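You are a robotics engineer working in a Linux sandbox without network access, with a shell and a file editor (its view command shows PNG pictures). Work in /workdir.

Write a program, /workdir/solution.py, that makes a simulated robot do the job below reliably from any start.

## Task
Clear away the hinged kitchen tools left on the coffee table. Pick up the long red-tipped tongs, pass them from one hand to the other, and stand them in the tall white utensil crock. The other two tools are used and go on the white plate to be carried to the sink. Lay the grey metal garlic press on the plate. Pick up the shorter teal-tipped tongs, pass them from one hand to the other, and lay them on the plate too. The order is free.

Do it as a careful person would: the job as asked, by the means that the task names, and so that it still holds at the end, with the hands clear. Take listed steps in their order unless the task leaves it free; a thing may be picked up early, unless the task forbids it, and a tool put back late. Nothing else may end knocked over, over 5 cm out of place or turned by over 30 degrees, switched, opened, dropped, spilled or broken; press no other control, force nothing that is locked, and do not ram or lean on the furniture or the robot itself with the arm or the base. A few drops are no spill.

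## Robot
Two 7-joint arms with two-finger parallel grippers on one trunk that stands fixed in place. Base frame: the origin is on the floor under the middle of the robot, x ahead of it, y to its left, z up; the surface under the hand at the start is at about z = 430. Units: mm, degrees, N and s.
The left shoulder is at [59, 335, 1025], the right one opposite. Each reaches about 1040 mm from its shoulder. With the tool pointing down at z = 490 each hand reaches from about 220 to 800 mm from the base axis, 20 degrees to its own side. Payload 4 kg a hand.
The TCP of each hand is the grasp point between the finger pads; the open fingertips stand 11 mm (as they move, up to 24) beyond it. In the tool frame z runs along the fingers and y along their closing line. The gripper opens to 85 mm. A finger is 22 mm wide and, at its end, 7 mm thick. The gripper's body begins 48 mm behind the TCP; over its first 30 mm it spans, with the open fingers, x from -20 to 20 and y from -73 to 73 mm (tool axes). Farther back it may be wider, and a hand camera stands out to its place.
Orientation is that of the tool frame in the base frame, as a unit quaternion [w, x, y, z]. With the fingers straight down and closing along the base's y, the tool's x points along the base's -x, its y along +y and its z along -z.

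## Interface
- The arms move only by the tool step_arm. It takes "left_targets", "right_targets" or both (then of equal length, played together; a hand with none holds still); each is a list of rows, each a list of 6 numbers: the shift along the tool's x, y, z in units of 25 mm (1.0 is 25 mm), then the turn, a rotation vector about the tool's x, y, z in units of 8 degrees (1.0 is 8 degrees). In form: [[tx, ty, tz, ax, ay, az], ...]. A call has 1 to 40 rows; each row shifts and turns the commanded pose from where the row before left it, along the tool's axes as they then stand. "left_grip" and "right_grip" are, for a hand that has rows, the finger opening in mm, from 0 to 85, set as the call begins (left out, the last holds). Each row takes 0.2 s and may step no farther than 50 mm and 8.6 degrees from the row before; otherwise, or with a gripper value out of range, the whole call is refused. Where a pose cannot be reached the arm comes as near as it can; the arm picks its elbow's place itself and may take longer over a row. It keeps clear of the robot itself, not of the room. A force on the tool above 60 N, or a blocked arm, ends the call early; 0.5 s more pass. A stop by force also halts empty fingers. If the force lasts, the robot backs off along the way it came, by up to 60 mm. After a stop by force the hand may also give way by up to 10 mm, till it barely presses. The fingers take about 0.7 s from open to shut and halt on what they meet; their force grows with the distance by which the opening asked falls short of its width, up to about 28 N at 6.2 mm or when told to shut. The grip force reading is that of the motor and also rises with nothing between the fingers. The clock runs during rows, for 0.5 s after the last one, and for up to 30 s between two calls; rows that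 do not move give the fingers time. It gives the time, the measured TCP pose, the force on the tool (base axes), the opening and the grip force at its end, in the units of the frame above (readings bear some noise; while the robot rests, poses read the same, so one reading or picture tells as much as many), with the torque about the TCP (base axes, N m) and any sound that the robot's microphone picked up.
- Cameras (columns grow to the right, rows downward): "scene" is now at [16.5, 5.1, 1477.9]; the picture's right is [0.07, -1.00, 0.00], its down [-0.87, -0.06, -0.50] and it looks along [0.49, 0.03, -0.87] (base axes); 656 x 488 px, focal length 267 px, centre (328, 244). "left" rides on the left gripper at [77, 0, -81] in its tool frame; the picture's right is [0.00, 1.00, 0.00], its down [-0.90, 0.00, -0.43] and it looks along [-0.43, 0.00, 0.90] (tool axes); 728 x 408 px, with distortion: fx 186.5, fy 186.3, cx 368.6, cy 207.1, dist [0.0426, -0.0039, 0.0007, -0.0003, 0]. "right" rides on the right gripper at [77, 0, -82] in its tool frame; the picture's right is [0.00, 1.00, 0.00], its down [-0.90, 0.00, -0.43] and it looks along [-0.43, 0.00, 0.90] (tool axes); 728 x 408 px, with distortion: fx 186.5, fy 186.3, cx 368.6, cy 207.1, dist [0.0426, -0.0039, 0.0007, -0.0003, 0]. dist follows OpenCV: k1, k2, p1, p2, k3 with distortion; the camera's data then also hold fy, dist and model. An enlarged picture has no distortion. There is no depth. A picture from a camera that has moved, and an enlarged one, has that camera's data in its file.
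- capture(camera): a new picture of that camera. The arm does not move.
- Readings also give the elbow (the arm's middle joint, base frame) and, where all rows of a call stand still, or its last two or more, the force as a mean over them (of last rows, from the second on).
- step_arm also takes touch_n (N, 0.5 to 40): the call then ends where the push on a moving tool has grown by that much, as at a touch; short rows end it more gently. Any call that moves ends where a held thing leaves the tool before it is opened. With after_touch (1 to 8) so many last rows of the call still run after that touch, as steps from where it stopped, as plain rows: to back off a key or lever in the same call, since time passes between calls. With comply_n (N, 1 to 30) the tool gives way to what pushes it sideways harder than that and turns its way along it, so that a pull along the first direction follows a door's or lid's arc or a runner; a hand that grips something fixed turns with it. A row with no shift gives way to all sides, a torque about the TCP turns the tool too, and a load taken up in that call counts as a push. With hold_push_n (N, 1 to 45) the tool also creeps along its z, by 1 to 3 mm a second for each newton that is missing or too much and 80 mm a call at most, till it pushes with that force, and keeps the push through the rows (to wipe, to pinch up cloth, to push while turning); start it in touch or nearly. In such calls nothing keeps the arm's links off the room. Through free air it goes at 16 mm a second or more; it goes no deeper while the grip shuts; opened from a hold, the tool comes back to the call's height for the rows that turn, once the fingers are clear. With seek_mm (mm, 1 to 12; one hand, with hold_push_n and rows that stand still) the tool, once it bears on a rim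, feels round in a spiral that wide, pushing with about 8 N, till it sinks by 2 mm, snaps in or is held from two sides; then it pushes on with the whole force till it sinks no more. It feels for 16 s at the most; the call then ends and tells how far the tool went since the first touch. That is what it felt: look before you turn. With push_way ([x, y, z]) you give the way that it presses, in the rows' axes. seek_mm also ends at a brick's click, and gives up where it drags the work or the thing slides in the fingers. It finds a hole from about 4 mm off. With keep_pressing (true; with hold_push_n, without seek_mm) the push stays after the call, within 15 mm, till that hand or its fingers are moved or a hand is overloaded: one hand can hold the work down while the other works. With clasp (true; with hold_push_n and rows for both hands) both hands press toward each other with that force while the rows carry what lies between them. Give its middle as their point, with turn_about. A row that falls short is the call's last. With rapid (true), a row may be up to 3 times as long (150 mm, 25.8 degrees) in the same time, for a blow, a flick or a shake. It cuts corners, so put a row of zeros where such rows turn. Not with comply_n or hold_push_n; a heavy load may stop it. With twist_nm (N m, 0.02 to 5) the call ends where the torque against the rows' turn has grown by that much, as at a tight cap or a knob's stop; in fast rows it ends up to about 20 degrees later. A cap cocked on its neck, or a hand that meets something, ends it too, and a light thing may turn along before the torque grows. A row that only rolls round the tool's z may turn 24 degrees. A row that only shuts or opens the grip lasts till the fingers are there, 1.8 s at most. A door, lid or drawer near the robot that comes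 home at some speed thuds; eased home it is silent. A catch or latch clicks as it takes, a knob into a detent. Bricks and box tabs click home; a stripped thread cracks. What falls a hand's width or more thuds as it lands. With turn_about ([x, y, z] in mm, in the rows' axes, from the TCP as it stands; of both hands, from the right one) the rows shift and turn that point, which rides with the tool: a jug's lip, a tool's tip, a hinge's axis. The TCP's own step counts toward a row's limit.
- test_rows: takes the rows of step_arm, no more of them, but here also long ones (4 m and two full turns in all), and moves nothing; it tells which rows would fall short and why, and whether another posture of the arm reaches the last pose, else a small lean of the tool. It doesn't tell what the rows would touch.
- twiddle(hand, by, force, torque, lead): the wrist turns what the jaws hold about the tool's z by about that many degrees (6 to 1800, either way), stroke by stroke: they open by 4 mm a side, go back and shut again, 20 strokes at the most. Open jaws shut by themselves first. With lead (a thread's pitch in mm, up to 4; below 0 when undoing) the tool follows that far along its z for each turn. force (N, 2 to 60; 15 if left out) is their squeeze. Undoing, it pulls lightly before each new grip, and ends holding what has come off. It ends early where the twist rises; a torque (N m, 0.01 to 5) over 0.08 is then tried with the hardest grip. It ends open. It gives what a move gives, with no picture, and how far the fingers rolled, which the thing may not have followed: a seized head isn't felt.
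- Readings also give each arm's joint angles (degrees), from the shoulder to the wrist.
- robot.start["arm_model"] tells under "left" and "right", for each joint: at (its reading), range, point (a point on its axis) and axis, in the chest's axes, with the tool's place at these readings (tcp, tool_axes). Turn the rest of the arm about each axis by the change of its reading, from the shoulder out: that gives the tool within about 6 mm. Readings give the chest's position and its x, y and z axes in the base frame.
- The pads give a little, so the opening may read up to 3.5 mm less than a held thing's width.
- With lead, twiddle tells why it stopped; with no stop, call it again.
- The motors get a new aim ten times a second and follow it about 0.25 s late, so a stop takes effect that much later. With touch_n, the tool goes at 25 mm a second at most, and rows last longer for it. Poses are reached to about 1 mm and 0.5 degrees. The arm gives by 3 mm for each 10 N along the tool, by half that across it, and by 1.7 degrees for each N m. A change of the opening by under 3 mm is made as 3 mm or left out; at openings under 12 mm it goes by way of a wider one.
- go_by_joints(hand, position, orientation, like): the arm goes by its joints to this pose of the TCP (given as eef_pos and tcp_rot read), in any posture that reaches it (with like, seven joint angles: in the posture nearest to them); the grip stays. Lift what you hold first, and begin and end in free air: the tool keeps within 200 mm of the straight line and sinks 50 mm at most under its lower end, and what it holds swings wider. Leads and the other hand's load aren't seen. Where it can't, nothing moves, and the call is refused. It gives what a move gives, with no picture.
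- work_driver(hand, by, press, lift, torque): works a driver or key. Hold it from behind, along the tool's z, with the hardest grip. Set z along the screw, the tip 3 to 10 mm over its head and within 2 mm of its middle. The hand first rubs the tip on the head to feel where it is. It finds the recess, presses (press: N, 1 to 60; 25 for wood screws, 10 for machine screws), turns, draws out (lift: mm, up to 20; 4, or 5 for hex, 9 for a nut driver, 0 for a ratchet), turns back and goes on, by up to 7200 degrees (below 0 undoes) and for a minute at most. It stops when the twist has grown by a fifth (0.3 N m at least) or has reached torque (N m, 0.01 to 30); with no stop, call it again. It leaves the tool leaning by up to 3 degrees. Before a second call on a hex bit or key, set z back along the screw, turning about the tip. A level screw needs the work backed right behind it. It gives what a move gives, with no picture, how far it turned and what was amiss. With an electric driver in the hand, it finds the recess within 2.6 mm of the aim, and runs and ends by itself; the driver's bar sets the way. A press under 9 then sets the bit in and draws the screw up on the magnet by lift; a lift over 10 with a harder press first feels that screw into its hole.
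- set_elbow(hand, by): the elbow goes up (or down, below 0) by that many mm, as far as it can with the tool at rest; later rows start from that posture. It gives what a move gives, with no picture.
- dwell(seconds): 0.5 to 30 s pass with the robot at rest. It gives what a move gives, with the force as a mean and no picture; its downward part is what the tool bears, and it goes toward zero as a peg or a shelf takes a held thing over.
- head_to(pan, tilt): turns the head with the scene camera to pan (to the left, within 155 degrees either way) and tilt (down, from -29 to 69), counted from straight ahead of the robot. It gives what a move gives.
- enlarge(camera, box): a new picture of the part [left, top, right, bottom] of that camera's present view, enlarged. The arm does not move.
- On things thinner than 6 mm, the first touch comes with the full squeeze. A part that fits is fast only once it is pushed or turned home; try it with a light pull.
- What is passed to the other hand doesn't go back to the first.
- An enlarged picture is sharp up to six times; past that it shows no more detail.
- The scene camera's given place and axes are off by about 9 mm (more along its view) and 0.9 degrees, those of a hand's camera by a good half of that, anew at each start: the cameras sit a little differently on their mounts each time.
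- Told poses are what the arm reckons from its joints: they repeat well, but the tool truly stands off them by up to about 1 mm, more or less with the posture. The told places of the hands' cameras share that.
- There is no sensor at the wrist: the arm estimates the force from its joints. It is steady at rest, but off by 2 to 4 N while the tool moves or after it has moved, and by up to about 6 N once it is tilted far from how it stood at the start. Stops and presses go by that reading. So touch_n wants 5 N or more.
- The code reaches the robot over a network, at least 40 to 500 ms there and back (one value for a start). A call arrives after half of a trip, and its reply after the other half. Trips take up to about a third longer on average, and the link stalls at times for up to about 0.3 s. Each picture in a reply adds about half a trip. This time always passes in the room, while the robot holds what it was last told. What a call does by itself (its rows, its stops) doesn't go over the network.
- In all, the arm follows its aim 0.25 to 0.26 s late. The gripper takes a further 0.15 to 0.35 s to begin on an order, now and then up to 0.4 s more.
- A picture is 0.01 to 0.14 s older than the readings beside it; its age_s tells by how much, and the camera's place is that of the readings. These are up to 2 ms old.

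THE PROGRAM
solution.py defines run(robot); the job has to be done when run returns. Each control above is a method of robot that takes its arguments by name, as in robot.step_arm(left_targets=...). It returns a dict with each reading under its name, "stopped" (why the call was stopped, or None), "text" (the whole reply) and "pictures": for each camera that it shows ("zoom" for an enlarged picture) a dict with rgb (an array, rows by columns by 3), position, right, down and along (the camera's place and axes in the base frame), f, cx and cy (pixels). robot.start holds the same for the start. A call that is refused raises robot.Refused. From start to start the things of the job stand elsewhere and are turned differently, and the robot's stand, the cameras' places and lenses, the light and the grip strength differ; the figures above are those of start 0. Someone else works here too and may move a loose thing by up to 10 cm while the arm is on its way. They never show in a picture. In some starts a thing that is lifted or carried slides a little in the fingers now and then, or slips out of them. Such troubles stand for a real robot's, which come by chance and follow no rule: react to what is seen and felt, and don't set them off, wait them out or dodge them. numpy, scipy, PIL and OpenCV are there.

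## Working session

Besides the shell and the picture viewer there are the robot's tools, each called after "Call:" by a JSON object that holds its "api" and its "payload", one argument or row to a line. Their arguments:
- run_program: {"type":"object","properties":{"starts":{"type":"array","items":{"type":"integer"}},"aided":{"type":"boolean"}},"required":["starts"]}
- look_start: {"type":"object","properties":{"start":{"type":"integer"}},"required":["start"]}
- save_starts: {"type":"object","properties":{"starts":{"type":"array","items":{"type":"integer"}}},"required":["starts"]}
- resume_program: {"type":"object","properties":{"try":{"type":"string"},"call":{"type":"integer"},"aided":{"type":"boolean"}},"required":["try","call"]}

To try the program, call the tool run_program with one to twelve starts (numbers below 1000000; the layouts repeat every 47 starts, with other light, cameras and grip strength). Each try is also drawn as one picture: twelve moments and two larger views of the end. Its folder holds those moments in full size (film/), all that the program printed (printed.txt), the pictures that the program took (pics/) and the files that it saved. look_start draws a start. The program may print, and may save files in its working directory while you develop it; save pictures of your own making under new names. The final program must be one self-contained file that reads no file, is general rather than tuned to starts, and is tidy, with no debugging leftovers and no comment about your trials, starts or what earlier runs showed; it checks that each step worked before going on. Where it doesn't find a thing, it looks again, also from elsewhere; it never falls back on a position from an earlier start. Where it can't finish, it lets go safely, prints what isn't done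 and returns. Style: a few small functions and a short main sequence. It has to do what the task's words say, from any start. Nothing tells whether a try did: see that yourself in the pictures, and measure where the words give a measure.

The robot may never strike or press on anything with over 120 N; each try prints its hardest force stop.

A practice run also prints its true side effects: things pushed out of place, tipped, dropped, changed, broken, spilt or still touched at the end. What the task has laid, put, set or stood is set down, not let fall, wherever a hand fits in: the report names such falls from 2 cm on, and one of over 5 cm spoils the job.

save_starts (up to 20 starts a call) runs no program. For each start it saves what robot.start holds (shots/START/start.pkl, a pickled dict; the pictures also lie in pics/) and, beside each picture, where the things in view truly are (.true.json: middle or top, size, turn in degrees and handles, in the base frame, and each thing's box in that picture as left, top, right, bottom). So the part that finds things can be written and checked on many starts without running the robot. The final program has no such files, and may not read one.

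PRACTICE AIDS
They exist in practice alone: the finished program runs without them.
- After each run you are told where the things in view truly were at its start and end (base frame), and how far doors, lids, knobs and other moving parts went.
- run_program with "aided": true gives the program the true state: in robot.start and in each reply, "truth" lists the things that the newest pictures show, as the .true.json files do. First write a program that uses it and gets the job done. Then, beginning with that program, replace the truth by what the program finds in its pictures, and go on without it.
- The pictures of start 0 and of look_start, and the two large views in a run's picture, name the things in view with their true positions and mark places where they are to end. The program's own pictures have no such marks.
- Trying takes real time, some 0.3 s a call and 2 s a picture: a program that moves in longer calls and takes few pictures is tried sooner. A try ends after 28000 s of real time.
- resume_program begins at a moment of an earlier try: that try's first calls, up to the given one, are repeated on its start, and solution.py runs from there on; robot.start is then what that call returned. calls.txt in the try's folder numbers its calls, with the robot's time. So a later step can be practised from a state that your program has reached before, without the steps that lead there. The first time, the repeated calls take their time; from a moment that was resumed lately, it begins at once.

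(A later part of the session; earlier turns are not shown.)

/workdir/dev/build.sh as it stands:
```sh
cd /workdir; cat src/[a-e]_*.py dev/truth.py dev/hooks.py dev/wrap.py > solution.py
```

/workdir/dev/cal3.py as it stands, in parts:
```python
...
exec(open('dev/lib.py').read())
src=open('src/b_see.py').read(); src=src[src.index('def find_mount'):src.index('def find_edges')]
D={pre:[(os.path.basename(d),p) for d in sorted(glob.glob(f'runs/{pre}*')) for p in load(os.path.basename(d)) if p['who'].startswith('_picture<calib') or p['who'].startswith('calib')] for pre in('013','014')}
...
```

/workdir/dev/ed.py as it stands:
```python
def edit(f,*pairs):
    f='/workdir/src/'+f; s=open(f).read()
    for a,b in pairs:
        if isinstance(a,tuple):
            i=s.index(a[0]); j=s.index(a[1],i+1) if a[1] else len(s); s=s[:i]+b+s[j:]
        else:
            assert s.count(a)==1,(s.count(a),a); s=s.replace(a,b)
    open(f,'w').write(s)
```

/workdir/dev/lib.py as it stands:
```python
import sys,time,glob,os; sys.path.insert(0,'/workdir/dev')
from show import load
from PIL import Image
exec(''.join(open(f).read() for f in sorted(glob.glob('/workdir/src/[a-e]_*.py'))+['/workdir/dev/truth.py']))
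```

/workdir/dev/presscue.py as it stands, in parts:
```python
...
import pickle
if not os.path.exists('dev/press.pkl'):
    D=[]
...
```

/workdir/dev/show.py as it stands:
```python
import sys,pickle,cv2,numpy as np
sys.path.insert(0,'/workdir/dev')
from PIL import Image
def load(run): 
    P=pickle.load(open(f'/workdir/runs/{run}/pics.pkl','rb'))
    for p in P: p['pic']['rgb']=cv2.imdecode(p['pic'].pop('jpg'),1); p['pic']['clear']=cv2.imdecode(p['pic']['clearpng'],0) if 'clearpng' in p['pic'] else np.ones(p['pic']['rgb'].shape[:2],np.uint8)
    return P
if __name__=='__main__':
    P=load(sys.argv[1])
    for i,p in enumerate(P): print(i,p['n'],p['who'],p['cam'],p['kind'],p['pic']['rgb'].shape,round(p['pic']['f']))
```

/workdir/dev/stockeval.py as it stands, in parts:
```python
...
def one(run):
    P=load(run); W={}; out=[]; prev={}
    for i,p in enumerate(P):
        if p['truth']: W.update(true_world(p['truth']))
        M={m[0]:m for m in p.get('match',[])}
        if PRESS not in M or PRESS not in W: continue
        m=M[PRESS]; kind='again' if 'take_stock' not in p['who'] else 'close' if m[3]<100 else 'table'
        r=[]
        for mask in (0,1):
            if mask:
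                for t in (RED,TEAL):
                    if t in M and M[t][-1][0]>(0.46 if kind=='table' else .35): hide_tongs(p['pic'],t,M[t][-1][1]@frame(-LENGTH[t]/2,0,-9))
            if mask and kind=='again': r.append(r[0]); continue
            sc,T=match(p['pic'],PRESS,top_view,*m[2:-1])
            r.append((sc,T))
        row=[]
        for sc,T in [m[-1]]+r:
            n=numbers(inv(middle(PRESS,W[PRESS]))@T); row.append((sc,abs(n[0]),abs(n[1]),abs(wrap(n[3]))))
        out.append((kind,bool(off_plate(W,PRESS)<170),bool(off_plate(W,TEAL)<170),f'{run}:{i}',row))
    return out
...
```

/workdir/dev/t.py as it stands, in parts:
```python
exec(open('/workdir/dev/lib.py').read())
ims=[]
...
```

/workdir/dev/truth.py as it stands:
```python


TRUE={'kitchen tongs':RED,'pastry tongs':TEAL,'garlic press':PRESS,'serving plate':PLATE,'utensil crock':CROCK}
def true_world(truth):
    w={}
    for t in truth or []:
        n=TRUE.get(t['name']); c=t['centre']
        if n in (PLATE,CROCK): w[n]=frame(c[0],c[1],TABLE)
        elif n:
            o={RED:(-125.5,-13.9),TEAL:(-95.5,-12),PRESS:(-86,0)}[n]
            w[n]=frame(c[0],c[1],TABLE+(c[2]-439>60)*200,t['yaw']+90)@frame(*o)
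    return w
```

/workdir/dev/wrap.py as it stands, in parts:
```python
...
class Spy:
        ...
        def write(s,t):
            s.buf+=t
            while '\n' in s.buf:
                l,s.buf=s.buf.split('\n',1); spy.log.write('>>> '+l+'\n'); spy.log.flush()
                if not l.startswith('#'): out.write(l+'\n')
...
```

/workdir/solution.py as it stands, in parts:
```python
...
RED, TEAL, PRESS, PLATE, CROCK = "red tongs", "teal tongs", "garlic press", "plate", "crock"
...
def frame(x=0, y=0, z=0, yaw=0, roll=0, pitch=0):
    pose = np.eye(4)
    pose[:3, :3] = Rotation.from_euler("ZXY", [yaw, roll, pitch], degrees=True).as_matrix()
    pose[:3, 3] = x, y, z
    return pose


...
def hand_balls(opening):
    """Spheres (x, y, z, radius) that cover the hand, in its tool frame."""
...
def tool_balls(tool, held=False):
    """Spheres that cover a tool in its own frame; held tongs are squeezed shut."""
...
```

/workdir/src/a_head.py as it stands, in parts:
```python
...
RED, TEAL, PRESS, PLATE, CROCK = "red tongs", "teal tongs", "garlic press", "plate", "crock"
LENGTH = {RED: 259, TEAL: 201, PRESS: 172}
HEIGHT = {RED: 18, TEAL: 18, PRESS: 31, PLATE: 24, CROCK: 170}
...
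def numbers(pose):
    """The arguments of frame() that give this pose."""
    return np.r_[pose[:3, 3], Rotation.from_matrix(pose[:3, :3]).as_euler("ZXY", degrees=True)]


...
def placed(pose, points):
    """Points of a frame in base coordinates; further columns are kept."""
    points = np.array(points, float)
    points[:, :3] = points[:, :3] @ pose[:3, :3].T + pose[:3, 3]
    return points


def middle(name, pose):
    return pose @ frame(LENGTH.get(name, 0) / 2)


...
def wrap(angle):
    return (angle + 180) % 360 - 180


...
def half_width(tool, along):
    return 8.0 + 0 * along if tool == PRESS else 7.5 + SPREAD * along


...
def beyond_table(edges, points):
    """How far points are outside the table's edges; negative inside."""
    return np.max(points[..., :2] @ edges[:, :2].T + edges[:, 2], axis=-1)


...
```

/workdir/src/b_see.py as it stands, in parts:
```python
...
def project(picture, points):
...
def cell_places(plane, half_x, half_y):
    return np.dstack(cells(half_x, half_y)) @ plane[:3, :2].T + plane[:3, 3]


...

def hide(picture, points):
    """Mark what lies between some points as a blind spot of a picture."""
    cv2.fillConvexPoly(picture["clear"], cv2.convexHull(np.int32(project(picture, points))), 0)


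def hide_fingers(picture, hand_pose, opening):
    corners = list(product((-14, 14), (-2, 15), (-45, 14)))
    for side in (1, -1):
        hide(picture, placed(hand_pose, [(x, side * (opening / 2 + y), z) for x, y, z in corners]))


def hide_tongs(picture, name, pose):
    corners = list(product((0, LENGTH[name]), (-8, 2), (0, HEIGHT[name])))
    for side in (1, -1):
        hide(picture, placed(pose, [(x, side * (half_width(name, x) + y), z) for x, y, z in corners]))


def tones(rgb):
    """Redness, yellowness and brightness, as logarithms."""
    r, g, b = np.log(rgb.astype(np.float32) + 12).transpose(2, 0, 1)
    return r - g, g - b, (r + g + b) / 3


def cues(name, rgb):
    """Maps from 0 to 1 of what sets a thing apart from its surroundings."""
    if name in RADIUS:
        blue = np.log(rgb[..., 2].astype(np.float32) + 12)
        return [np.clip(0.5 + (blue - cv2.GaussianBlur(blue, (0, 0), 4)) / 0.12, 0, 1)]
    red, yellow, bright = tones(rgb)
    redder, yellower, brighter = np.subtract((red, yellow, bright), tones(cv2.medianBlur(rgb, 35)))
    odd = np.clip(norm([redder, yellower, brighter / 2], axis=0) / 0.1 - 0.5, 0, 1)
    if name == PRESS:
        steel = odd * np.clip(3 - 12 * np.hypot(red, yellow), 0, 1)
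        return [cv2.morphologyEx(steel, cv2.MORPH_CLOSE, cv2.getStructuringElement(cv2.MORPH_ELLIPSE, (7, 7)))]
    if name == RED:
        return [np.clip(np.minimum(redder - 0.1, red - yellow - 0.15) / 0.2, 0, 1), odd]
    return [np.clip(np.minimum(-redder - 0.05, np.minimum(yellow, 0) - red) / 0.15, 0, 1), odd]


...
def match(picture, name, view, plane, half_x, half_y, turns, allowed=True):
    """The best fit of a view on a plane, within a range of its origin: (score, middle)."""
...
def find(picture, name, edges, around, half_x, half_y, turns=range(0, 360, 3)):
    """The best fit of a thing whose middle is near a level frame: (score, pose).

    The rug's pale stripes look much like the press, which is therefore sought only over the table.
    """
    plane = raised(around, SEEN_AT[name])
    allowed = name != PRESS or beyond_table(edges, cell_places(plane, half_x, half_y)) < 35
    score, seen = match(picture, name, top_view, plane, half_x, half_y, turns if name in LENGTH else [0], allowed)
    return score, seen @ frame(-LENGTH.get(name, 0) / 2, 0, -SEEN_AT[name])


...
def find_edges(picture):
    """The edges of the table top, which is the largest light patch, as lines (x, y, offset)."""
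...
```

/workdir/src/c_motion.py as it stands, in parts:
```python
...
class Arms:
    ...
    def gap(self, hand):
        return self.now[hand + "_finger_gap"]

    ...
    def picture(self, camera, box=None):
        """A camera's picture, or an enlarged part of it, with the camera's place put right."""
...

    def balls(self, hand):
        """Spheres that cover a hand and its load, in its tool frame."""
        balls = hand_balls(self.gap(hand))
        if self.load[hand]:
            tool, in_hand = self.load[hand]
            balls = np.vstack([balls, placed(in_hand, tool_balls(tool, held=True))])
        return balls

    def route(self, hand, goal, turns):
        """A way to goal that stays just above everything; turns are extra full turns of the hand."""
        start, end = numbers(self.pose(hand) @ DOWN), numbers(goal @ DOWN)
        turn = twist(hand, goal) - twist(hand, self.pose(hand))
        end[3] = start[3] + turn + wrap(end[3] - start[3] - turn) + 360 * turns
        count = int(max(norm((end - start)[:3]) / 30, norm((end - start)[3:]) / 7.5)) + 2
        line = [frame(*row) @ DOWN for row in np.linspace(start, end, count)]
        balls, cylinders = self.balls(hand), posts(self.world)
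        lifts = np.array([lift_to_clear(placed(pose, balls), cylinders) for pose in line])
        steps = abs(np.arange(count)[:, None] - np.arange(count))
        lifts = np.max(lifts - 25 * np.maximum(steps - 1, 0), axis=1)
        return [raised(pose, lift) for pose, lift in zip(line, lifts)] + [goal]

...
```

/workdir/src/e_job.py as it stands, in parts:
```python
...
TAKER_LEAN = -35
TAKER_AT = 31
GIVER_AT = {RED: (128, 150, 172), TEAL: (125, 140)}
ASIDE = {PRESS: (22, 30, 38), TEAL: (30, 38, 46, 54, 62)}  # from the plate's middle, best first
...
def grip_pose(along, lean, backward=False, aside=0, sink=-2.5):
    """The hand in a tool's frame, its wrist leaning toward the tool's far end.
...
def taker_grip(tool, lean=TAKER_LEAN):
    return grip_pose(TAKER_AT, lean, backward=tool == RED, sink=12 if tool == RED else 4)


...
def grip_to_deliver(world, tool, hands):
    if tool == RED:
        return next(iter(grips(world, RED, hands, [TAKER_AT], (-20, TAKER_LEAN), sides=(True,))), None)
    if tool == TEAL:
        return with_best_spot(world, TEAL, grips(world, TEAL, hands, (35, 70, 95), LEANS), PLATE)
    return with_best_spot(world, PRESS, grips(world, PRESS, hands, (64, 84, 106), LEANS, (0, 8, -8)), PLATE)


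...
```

View /workdir/dev/m.png

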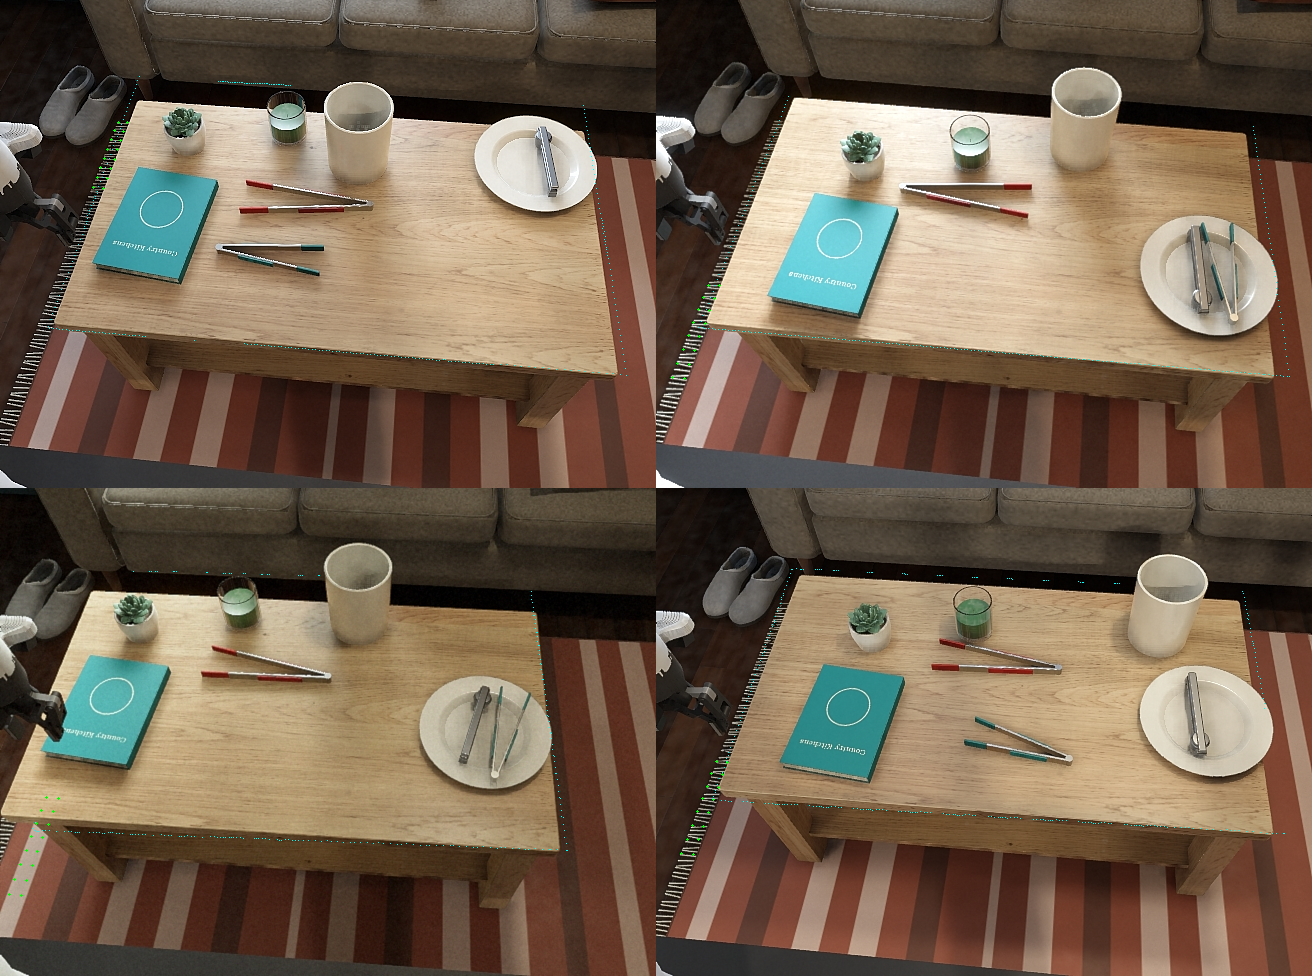

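```bash
cd /workdir && python3 - <<'E'
import sys; sys.path.insert(0,'dev')
from ed import edit
edit('b_see.py',
('''    redder, yellower, brighter = np.subtract((red, yellow, bright), tones(cv2.medianBlur(rgb, 35)))
''','''    ground = tones(cv2.medianBlur(rgb, 35))
    redder, yellower, brighter = np.subtract((red, yellow, bright), ground)
'''),
('''        steel = odd * np.clip(3 - 12 * np.hypot(red, yellow), 0, 1)
''','''        on_light = np.clip((ground[2] - np.percentile(ground[2], 80) + 0.6) / 0.2, 0, 1)
        steel = np.float32(odd * on_light * np.clip(3 - 12 * np.hypot(red, yellow), 0, 1))
'''))
E
time python3 dev/stockeval.py; python3 - <<'E'
import pickle,numpy as np
np.set_printoptions(suppress=True)
R=pickle.load(open('/workdir/dev/se.pkl','rb'))
for r in R:
    a=r[4][2]
    if r[0]=='table' and (a[1]>60 or a[2]>25) and a[0]>0.56: print(r[:4],np.round(r[4][0],2),np.round(a,2))
E
```

```text
('again', False, False)
    old 90 hit 90 [0.51 0.52 0.62] med 0.91 false [] along>20 0 rev 2 rms [2.7 1.2]
    closed 90 hit 86 [0.37 0.44 0.46] med 0.89 false [0.43 0.29 0.29] along>20 4 rev 2 rms [9.6 1.3]
    masked 90 hit 86 [0.37 0.44 0.46] med 0.89 false [0.43 0.29 0.29] along>20 4 rev 2 rms [9.6 1.3]
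('again', False, True)
    old 4 hit 4 [0.88 0.93 0.94] med 0.94 false [] along>20 0 rev 0 rms [2.5 1.6]
    closed 4 hit 4 [0.73 0.84 0.88] med 0.86 false [] along>20 0 rev 0 rms [2.5 0.8]
    masked 4 hit 4 [0.73 0.84 0.88] med 0.86 false [] along>20 0 rev 0 rms [2.5 0.8]
('close', False, False)
    old 44 hit 0 [] med 0.00 false [0.29 0.28 0.26] along>20 0 rev 0 rms 
    closed 44 hit 0 [] med 0.00 false [0.3  0.28 0.27] along>20 0 rev 0 rms 
    masked 44 hit 0 [] med 0.00 false [0.3  0.28 0.27] along>20 0 rev 0 rms 
('close', False, True)
    old 3 hit 0 [] med 0.00 false [0.35 0.35 0.35] along>20 0 rev 0 rms 
    closed 3 hit 0 [] med 0.00 false [0.51 0.51 0.5 ] along>20 0 rev 0 rms 
    masked 3 hit 0 [] med 0.00 false [0.39 0.39 0.39] along>20 0 rev 0 rms 
('close', True, False)
    old 36 hit 36 [0.35 0.52 0.52] med 0.72 false [] along>20 1 rev 12 rms [12.4 10.9]
    closed 36 hit 36 [0.6  0.66 0.67] med 0.83 false [] along>20 0 rev 6 rms [11.9  9.1]
    masked 36 hit 36 [0.6  0.66 0.67] med 0.83 false [] along>20 0 rev 6 rms [11.9  9.1]
('close', True, True)
    old 91 hit 86 [0.4  0.4  0.41] med 0.59 false [0.57 0.41 0.41] along>20 29 rev 36 rms [21.1 11.6]
    closed 91 hit 88 [0.5  0.5  0.51] med 0.64 false [0.49 0.39 0.39] along>20 23 rev 29 rms [21.9 10. ]
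    masked 91 hit 88 [0.49 0.5  0.51] med 0.66 false [0.5  0.38 0.38] along>20 22 rev 20 rms [21.   9.7]
('table', False, False)
    old 44 hit 43 [0.66 0.79 0.79] med 0.91 false [0.91] along>20 4 rev 1 rms [11.   8.9]
    closed 44 hit 43 [0.82 0.83 0.84] med 0.92 false [0.91] along>20 5 rev 1 rms [11.4  9. ]
    masked 44 hit 43 [0.82 0.83 0.84] med 0.92 false [0.91] along>20 5 rev 1 rms [11.4  9.1]
('table', False, True)
    old 3 hit 3 [0.95 0.95 0.97] med 0.95 false [] along>20 0 rev 0 rms [1.2 2.6]
    closed 3 hit 3 [0.95 0.96 0.98] med 0.96 false [] along>20 0 rev 0 rms [1.2 2.6]
    masked 3 hit 3 [0.95 0.96 0.98] med 0.96 false [] along>20 0 rev 0 rms [1.2 2.6]
('table', True, False)
    old 36 hit 34 [0.34 0.43 0.52] med 0.68 false [0.68 0.52] along>20 1 rev 8 rms [8.2 7.9]
    closed 36 hit 36 [0.58 0.62 0.62] med 0.81 false [] along>20 0 rev 4 rms [5. 6.]
    masked 36 hit 36 [0.58 0.62 0.62] med 0.81 false [] along>20 0 rev 4 rms [5. 6.]
('table', True, True)
    old 91 hit 57 [0.48 0.48 0.49] med 0.60 false [0.67 0.67 0.67] along>20 2 rev 19 rms [12.   8.7]
    closed 91 hit 74 [0.54 0.55 0.55] med 0.68 false [0.65 0.64 0.64] along>20 4 rev 14 rms [11.9  7.2]
    masked 91 hit 76 [0.54 0.55 0.55] med 0.70 false [0.65 0.64 0.64] along>20 4 rev 12 rms [10.5  7.4]
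('table', True, True, '015_start31:24') [  0.64 495.93 633.86 164.  ] [  0.64 495.93 633.86 164.  ]
('table', True, True, '015_start31:30') [  0.65 492.9  630.56 164.  ] [  0.64 492.9  630.56 164.  ]
('table', True, True, '015_start31:39') [  0.66 499.22 630.83 164.  ] [  0.65 499.22 630.83 164.  ]
('table', False, False, '016_start49:3') [ 0.91 22.13 27.61  1.  ] [ 0.91 22.13 27.61  1.  ]
('table', True, True, '016_start68:51') [  0.58 212.58 204.9   96.  ] [  0.57 210.38 203.12  96.  ]
real	1m33.503s
user	2m40.348s
sys	0m3.476s
```

```bash
cd /workdir && python3 - <<'E'
import pickle,numpy as np
np.set_printoptions(suppress=True)
R=pickle.load(open('/workdir/dev/se.pkl','rb'))
for r in R:
    a=r[4][2]
    if r[0]=='again' and (a[0]<r[4][0][0]-.15 or r[4][0][0]<.65): print(r[:4],np.round(r[4][0],2),np.round(a,2))
E
```

```text
('again', False, False, '014_start20:10') [0.62 0.5  2.28 1.  ] [0.65 6.5  2.18 1.  ]
('again', False, False, '014_start22:6') [0.91 1.   2.   0.  ] [0.61 1.   2.   0.  ]
('again', False, False, '014_start22:7') [0.88 1.   2.   0.  ] [0.66 1.   2.   0.  ]
('again', False, False, '014_start23:10') [0.91 0.58 0.26 1.  ] [0.72 0.58 0.26 1.  ]
('again', False, False, '014_start24:6') [0.88 1.43 0.89 1.  ] [ 0.55 43.42  1.63  1.  ]
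('again', False, False, '014_start24:7') [0.73 3.43 0.86 1.  ] [ 0.37 25.42  0.48  1.  ]
('again', False, False, '014_start29:7') [0.69 1.8  2.56 1.  ] [ 0.49 17.91  1.96  1.  ]
('again', False, False, '014_start7:6') [0.91 1.96 1.66 1.  ] [0.62 0.04 1.63 1.  ]
('again', False, False, '014_start7:7') [0.87 1.96 1.66 1.  ] [0.44 2.07 3.59 1.  ]
('again', False, False, '015_start33:12') [ 0.52 11.15  0.14 91.  ] [ 0.86 11.26  2.14 91.  ]
('again', False, False, '015_start33:13') [ 0.51  7.15  0.21 95.  ] [ 0.87 11.19  2.14 91.  ]
('again', False, False, '015_start34:7') [0.92 0.31 0.75 1.  ] [0.68 0.35 2.75 1.  ]
('again', False, False, '015_start38:7') [0.83 2.77 1.07 0.  ] [0.62 6.77 1.07 0.  ]
('again', False, False, '016_start44:6') [0.85 4.04 0.34 0.  ] [ 0.6  46.04  0.34  0.  ]
('again', False, False, '016_start44:7') [0.72 1.96 0.34 0.  ] [  0.43 104.04   0.34   0.  ]
('again', False, False, '016_start46:6') [0.71 1.94 1.1  0.  ] [ 0.46 45.94  1.1   0.  ]
('again', False, False, '016_start46:7') [ 0.63 12.06  1.1   0.  ] [  0.29  74.06 113.1   42.  ]
('again', False, False, '016_start46:8') [0.66 1.94 1.1  0.  ] [  0.29  90.06 115.1   42.  ]
('again', False, False, '016_start46:9') [0.65 2.06 1.1  0.  ] [  0.29  76.06 113.1   42.  ]
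('again', False, True, '016_start62:50') [0.94 1.23 1.87 0.  ] [0.73 1.23 0.13 2.  ]
('again', False, False, '016_start82:7') [0.92 1.89 1.27 1.  ] [0.59 1.85 0.73 1.  ]
```

```bash
cd /workdir && python3 dev/draw.py 016_start46:7 016_start44:7 014_start24:7 014_start7:7
```

```text
(no output)
```

View /workdir/dev/m.png

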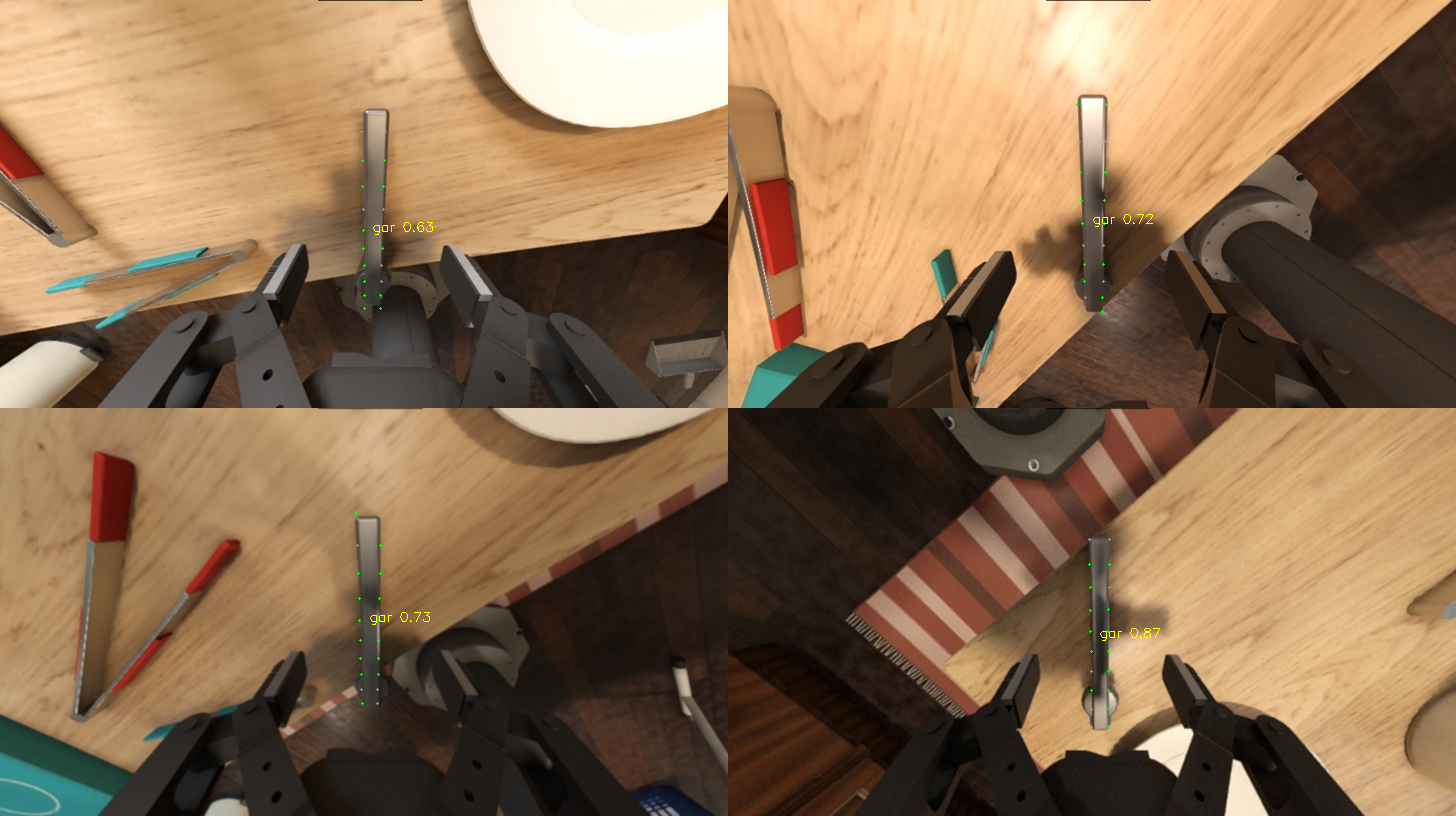

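```bash
cd /workdir && python3 - <<'E'
import sys; sys.path.insert(0,'dev')
from ed import edit
edit('b_see.py',
('''    ground = tones(cv2.medianBlur(rgb, 35))
    redder, yellower, brighter = np.subtract((red, yellow, bright), ground)
''','''    redder, yellower, brighter = np.subtract((red, yellow, bright), tones(cv2.medianBlur(rgb, 35)))
'''),
('''        on_light = np.clip((ground[2] - np.percentile(ground[2], 80) + 0.6) / 0.2, 0, 1)
        steel = np.float32(odd * on_light * np.clip(3 - 12 * np.hypot(red, yellow), 0, 1))
''','''        steel = odd * np.clip(3 - 12 * np.hypot(red, yellow), 0, 1)
'''))
exec(open('/workdir/dev/lib.py').read())
import pickle
D=pickle.load(open('dev/press.pkl','rb'))
v=[]
for e in D:
    if e['kind']=='table' and not e['on']:
        ed=find_edges(e['pic']); v.append((round(float(beyond_table(ed,middle(PRESS,e['true'])[:3,3]))),round(float(beyond_table(ed,e['old'][1][:3,3]))),round(float(beyond_table(ed,placed(e['true'],[(0,0,0),(172,0,0)])).max())),e['id']))
print(sorted(v)[::-1][:14])
E
ls shots | head -3; ls shots/0
```

```text
[(-47, -54, 31, '014_start20:6'), (-51, -50, -29, '015_start30:3'), (-57, -70, -52, '015_start37:3'), (-58, -64, 28, '015_start39:3'), (-60, -58, 9, '014_start24:3'), (-65, -72, 5, '015_start33:3'), (-68, -68, -63, '015_start37:9'), (-70, -71, 14, '016_start46:3'), (-74, -60, -14, '016_start53:3'), (-83, -76, -16, '014_start7:3'), (-95, -80, -44, '016_start44:3'), (-99, -100, -38, '015_start33:9'), (-105, -113, -22, '015_start36:3'), (-106, -108, -20, '014_start26:3')]
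0
1
10
pics
start.pkl
```

```bash
cd /workdir && cp old/src_016/b_see.py src/b_see.py && cat > dev/t2.py <<'E'
exec(open('/workdir/dev/lib.py').read())
import pickle
D=pickle.load(open('dev/press.pkl','rb'))
for k in (11,17,23):
    R={}
    for e in D:
        if e['kind']!='close': continue
        pl,hx,hy,turns,al=e['args']
        pic={**e['pic'],'rgb':cv2.morphologyEx(e['pic']['rgb'],cv2.MORPH_OPEN,np.ones((k,k)))}
        sc,T=match(pic,PRESS,top_view,pl,hx,hy,range(0,360,4),al)
        n=numbers(inv(middle(PRESS,e['true']))@T)
        R.setdefault((bool(e['on']),bool(e['teal'])),[]).append((sc,abs(n[0]),abs(n[1]),abs(wrap(n[3])),e['id']))
    print('open',k)
    for kk,v in sorted(R.items()):
        v.sort(); a=np.array([r[:4] for r in v])
        print('  on,teal',kk,len(v),'scores',a[:4,0].round(2),'med %.2f max %.2f'%(np.median(a[:,0]),a[:,0].max()),*(['along>25:',(a[:,1]>25).sum(),'side>15:',(a[:,2]>15).sum(),'rev',(a[:,3]>20).sum()] if kk[0] else []))
E
python3 dev/t2.py
```

```text
open 11
  on,teal (False, False) 44 scores [0.02 0.02 0.02 0.03] med 0.07 max 0.28
  on,teal (False, True) 3 scores [0.35 0.35 0.35] med 0.35 max 0.35
  on,teal (True, False) 36 scores [0.27 0.44 0.53 0.54] med 0.75 max 0.91 along>25: 2 side>15: 6 rev 16
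  on,teal (True, True) 91 scores [0.31 0.31 0.37 0.37] med 0.59 max 0.78 along>25: 22 side>15: 15 rev 44
open 17
  on,teal (False, False) 44 scores [0.02 0.02 0.02 0.02] med 0.06 max 0.29
  on,teal (False, True) 3 scores [0.34 0.35 0.35] med 0.35 max 0.35
  on,teal (True, False) 36 scores [0.31 0.48 0.66 0.66] med 0.85 max 0.94 along>25: 1 side>15: 2 rev 8
  on,teal (True, True) 91 scores [0.28 0.29 0.35 0.35] med 0.53 max 0.81 along>25: 42 side>15: 18 rev 75
open 23
  on,teal (False, False) 44 scores [0.02 0.02 0.02 0.02] med 0.04 max 0.29
  on,teal (False, True) 3 scores [0.38 0.39 0.39] med 0.39 max 0.39
  on,teal (True, False) 36 scores [0.35 0.37 0.57 0.59] med 0.83 max 0.94 along>25: 2 side>15: 5 rev 9
  on,teal (True, True) 91 scores [0.3  0.3  0.39 0.39] med 0.62 max 0.81 along>25: 43 side>15: 22 rev 42
```

```bash
cd /workdir && python3 - <<'E'
import sys; sys.path.insert(0,'dev')
from ed import edit
edit('b_see.py',
(('def hide_fingers(','def tones('),'''def hide(picture, points):
    """Mark what lies between some points as a blind spot of a picture."""
    cv2.fillConvexPoly(picture["clear"], cv2.convexHull(np.int32(project(picture, points))), 0)


def hide_fingers(picture, hand_pose, opening):
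    corners = list(product((-14, 14), (-2, 15), (-45, 14)))
    for side in (1, -1):
        hide(picture, placed(hand_pose, [(x, side * (opening / 2 + y), z) for x, y, z in corners]))


def hide_tongs(picture, name, pose):
    corners = list(product((0, LENGTH[name]), (-8, 2), (0, HEIGHT[name])))
    for side in (1, -1):
        hide(picture, placed(pose, [(x, side * (half_width(name, x) + y), z) for x, y, z in corners]))


'''),
('''    redder, yellower, brighter = np.subtract((red, yellow, bright), tones(cv2.medianBlur(rgb, 35)))
''','''    ground = tones(cv2.medianBlur(rgb, 35))
    redder, yellower, brighter = np.subtract((red, yellow, bright), ground)
'''),
('''    if name == PRESS:
        return [odd * np.clip(3 - 12 * np.hypot(red, yellow), 0, 1)]
''','''    if name == PRESS:  # over light ground, its shiny top may show only by its edges
        steel = odd * np.clip(3 - 12 * np.hypot(red, yellow), 0, 1)
        filled = cv2.morphologyEx(steel, cv2.MORPH_CLOSE, cv2.getStructuringElement(cv2.MORPH_ELLIPSE, (7, 7)))
        return [np.where(ground[2] > np.percentile(ground[2], 80) - 0.4, filled, steel)]
'''),
('''    allowed = name != PRESS or beyond_table(edges, cell_places(plane, half_x, half_y)) < 35
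''','''    allowed = name != PRESS or np.clip(0.6 - beyond_table(edges, cell_places(plane, half_x, half_y)) / 100, 0, 1)
'''))
s=open('dev/stockeval.py').read()
s=s.replace("sc,T=match(p['pic'],PRESS,top_view,*m[2:-1])","sc,T=match(p['pic'],PRESS,top_view,*m[2:-2],np.clip(0.6-beyond_table(ed,cell_places(*m[2:5]))/100,0,1))").replace("        r=[]\n","        r=[]\n        if kind=='table': ed=find_edges(p['pic'])\n")
open('dev/stockeval.py','w').write(s)
E
time python3 dev/stockeval.py; python3 - <<'E'
import pickle,numpy as np
np.set_printoptions(suppress=True)
R=pickle.load(open('/workdir/dev/se.pkl','rb'))
for r in R:
    a=r[4][2]
    if r[0]=='table' and (a[1]>60 or a[2]>25) and a[0]>0.5: print(r[:4],np.round(r[4][0],2),np.round(a,2))
E
```

```text
('again', False, False)
    old 90 hit 90 [0.51 0.52 0.62] med 0.91 false [] along>20 0 rev 2 rms [2.7 1.2]
    closed 90 hit 90 [0.63 0.64 0.65] med 0.91 false [] along>20 0 rev 2 rms [2.8 1.3]
    masked 90 hit 90 [0.63 0.64 0.65] med 0.91 false [] along>20 0 rev 2 rms [2.8 1.3]
('again', False, True)
    old 4 hit 4 [0.88 0.93 0.94] med 0.94 false [] along>20 0 rev 0 rms [2.5 1.6]
    closed 4 hit 4 [0.89 0.93 0.95] med 0.94 false [] along>20 0 rev 0 rms [2.5 1.6]
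    masked 4 hit 4 [0.89 0.93 0.95] med 0.94 false [] along>20 0 rev 0 rms [2.5 1.6]
('close', False, False)
    old 44 hit 0 [] med 0.00 false [0.29 0.28 0.26] along>20 0 rev 0 rms 
    closed 44 hit 0 [] med 0.00 false [0.3  0.28 0.27] along>20 0 rev 0 rms 
    masked 44 hit 0 [] med 0.00 false [0.3  0.28 0.27] along>20 0 rev 0 rms 
('close', False, True)
    old 3 hit 0 [] med 0.00 false [0.35 0.35 0.35] along>20 0 rev 0 rms 
    closed 3 hit 0 [] med 0.00 false [0.51 0.51 0.49] along>20 0 rev 0 rms 
    masked 3 hit 0 [] med 0.00 false [0.39 0.39 0.39] along>20 0 rev 0 rms 
('close', True, False)
    old 36 hit 36 [0.35 0.52 0.52] med 0.72 false [] along>20 1 rev 12 rms [12.4 10.9]
    closed 36 hit 36 [0.6  0.66 0.67] med 0.83 false [] along>20 0 rev 6 rms [11.9  9.1]
    masked 36 hit 36 [0.6  0.66 0.67] med 0.83 false [] along>20 0 rev 6 rms [11.9  9.1]
('close', True, True)
    old 91 hit 86 [0.4  0.4  0.41] med 0.59 false [0.57 0.41 0.41] along>20 29 rev 36 rms [21.1 11.6]
    closed 91 hit 88 [0.5  0.5  0.51] med 0.64 false [0.49 0.38 0.38] along>20 23 rev 25 rms [22. 10.]
    masked 91 hit 88 [0.49 0.5  0.51] med 0.66 false [0.5  0.38 0.38] along>20 22 rev 20 rms [21.   9.6]
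('table', False, False)
    old 44 hit 43 [0.66 0.79 0.79] med 0.91 false [0.91] along>20 4 rev 1 rms [11.   8.9]
    closed 44 hit 43 [0.82 0.83 0.84] med 0.92 false [0.91] along>20 4 rev 1 rms [11.2  9. ]
    masked 44 hit 43 [0.82 0.83 0.84] med 0.92 false [0.91] along>20 4 rev 1 rms [11.2  9. ]
('table', False, True)
    old 3 hit 3 [0.95 0.95 0.97] med 0.95 false [] along>20 0 rev 0 rms [1.2 2.6]
    closed 3 hit 3 [0.95 0.96 0.98] med 0.96 false [] along>20 0 rev 0 rms [1.2 2.6]
    masked 3 hit 3 [0.95 0.96 0.98] med 0.96 false [] along>20 0 rev 0 rms [1.2 2.6]
('table', True, False)
    old 36 hit 34 [0.34 0.43 0.52] med 0.68 false [0.68 0.52] along>20 1 rev 8 rms [8.2 7.9]
    closed 36 hit 36 [0.58 0.62 0.62] med 0.81 false [] along>20 0 rev 4 rms [5. 6.]
    masked 36 hit 36 [0.58 0.62 0.62] med 0.81 false [] along>20 0 rev 4 rms [5. 6.]
('table', True, True)
    old 91 hit 57 [0.48 0.48 0.49] med 0.60 false [0.67 0.67 0.67] along>20 2 rev 19 rms [12.   8.7]
    closed 91 hit 76 [0.54 0.55 0.55] med 0.68 false [0.59 0.58 0.57] along>20 4 rev 14 rms [11.8  7.2]
    masked 91 hit 78 [0.54 0.55 0.55] med 0.69 false [0.59 0.53 0.52] along>20 4 rev 12 rms [10.4  7.3]
('table', True, True, '015_start31:39') [  0.66 499.22 630.83 164.  ] [  0.59  47.6  791.79  74.  ]
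('table', True, True, '015_start34:18') [  0.52 244.35 740.82  80.  ] [  0.5  244.35 740.82  80.  ]
('table', True, True, '015_start41:18') [  0.66 160.98 880.37   4.  ] [  0.51  88.92  47.32 100.  ]
('table', True, True, '016_start44:18') [  0.52  14.22  97.05 159.  ] [  0.52  17.18 104.37   9.  ]
('table', True, True, '016_start44:27') [ 0.52 25.53 89.82 24.  ] [  0.51   4.83 107.09   9.  ]
('table', False, False, '016_start49:3') [ 0.91 22.13 27.61  1.  ] [ 0.91 22.13 27.61  1.  ]
('table', True, True, '016_start50:18') [ 0.54 89.71 41.38 95.  ] [ 0.51 87.97 43.6  95.  ]
('table', True, True, '016_start68:51') [  0.58 212.58 204.9   96.  ] [  0.53 210.59 205.11  96.  ]
real	1m38.460s
user	2m48.440s
sys	0m5.199s
```

```bash
cd /workdir && python3 - <<'E'
import sys; sys.path.insert(0,'dev')
from ed import edit
edit('b_see.py',
(('def hide(','def tones('),'''def hide_fingers(picture, hand_pose, opening):
    """Mark a hand's own fingers as blind spots in its camera's picture."""
    for side in (1, -1):
        box = placed(hand_pose, list(product((-14, 14), side * (opening / 2 + np.array([-2, 15])), (-45, 14))))
        cv2.fillConvexPoly(picture["clear"], cv2.convexHull(np.int32(project(picture, box))), 0)


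'''))
edit('c_motion.py',
(('    def balls(self, hand):','    def route('),'''    def balls(self, hand):
        """Spheres that cover a hand and its load, even if that tips in the fingers, in the tool frame."""
        balls = [hand_balls(self.gap(hand))]
        if self.load[hand]:
            tool, in_hand = self.load[hand]
            balls += [placed(frame(pitch=tip) @ in_hand, tool_balls(tool, held=True)) for tip in (-16, 0, 16)]
        return np.vstack(balls)

'''))
edit('e_job.py',
('TAKER_AT = 31\n','TAKER_AT = {RED: 31, TEAL: 27}  # on the bare steel between hinge and pads\n'),
('grip_pose(TAKER_AT, lean','grip_pose(TAKER_AT[tool], lean'),
('hands, [TAKER_AT], (','hands, [TAKER_AT[RED]], ('))
E
diff -r old/src_016 src; sh dev/build.sh; python3 -c "import ast;ast.parse(open('/workdir/solution.py').read())"
```

```text
diff -r old/src_016/b_see.py src/b_see.py
56c56,57
<     redder, yellower, brighter = np.subtract((red, yellow, bright), tones(cv2.medianBlur(rgb, 35)))
---
>     ground = tones(cv2.medianBlur(rgb, 35))
>     redder, yellower, brighter = np.subtract((red, yellow, bright), ground)
58,59c59,62
<     if name == PRESS:
<         return [odd * np.clip(3 - 12 * np.hypot(red, yellow), 0, 1)]
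---
>     if name == PRESS:  # over light ground, its shiny top may show only by its edges
>         steel = odd * np.clip(3 - 12 * np.hypot(red, yellow), 0, 1)
>         filled = cv2.morphologyEx(steel, cv2.MORPH_CLOSE, cv2.getStructuringElement(cv2.MORPH_ELLIPSE, (7, 7)))
>         return [np.where(ground[2] > np.percentile(ground[2], 80) - 0.4, filled, steel)]
116c119
<     allowed = name != PRESS or beyond_table(edges, cell_places(plane, half_x, half_y)) < 35
---
>     allowed = name != PRESS or np.clip(0.6 - beyond_table(edges, cell_places(plane, half_x, half_y)) / 100, 0, 1)
diff -r old/src_016/c_motion.py src/c_motion.py
86,87c86,87
<         """Spheres that cover a hand and its load, in its tool frame."""
<         balls = hand_balls(self.gap(hand))
---
>         """Spheres that cover a hand and its load, even if that tips in the fingers, in the tool frame."""
>         balls = [hand_balls(self.gap(hand))]
90,91c90,91
<             balls = np.vstack([balls, placed(in_hand, tool_balls(tool, held=True))])
<         return balls
---
>             balls += [placed(frame(pitch=tip) @ in_hand, tool_balls(tool, held=True)) for tip in (-16, 0, 16)]
>         return np.vstack(balls)
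diff -r old/src_016/e_job.py src/e_job.py
8c8
< TAKER_AT = 31
---
> TAKER_AT = {RED: 31, TEAL: 27}  # on the bare steel between hinge and pads
25c25
<     return grip_pose(TAKER_AT, lean, backward=tool == RED, sink=12 if tool == RED else 4)
---
>     return grip_pose(TAKER_AT[tool], lean, backward=tool == RED, sink=12 if tool == RED else 4)
123c123
<         return next(iter(grips(world, RED, hands, [TAKER_AT], (-20, TAKER_LEAN), sides=(True,))), None)
---
>         return next(iter(grips(world, RED, hands, [TAKER_AT[RED]], (-20, TAKER_LEAN), sides=(True,))), None)
```

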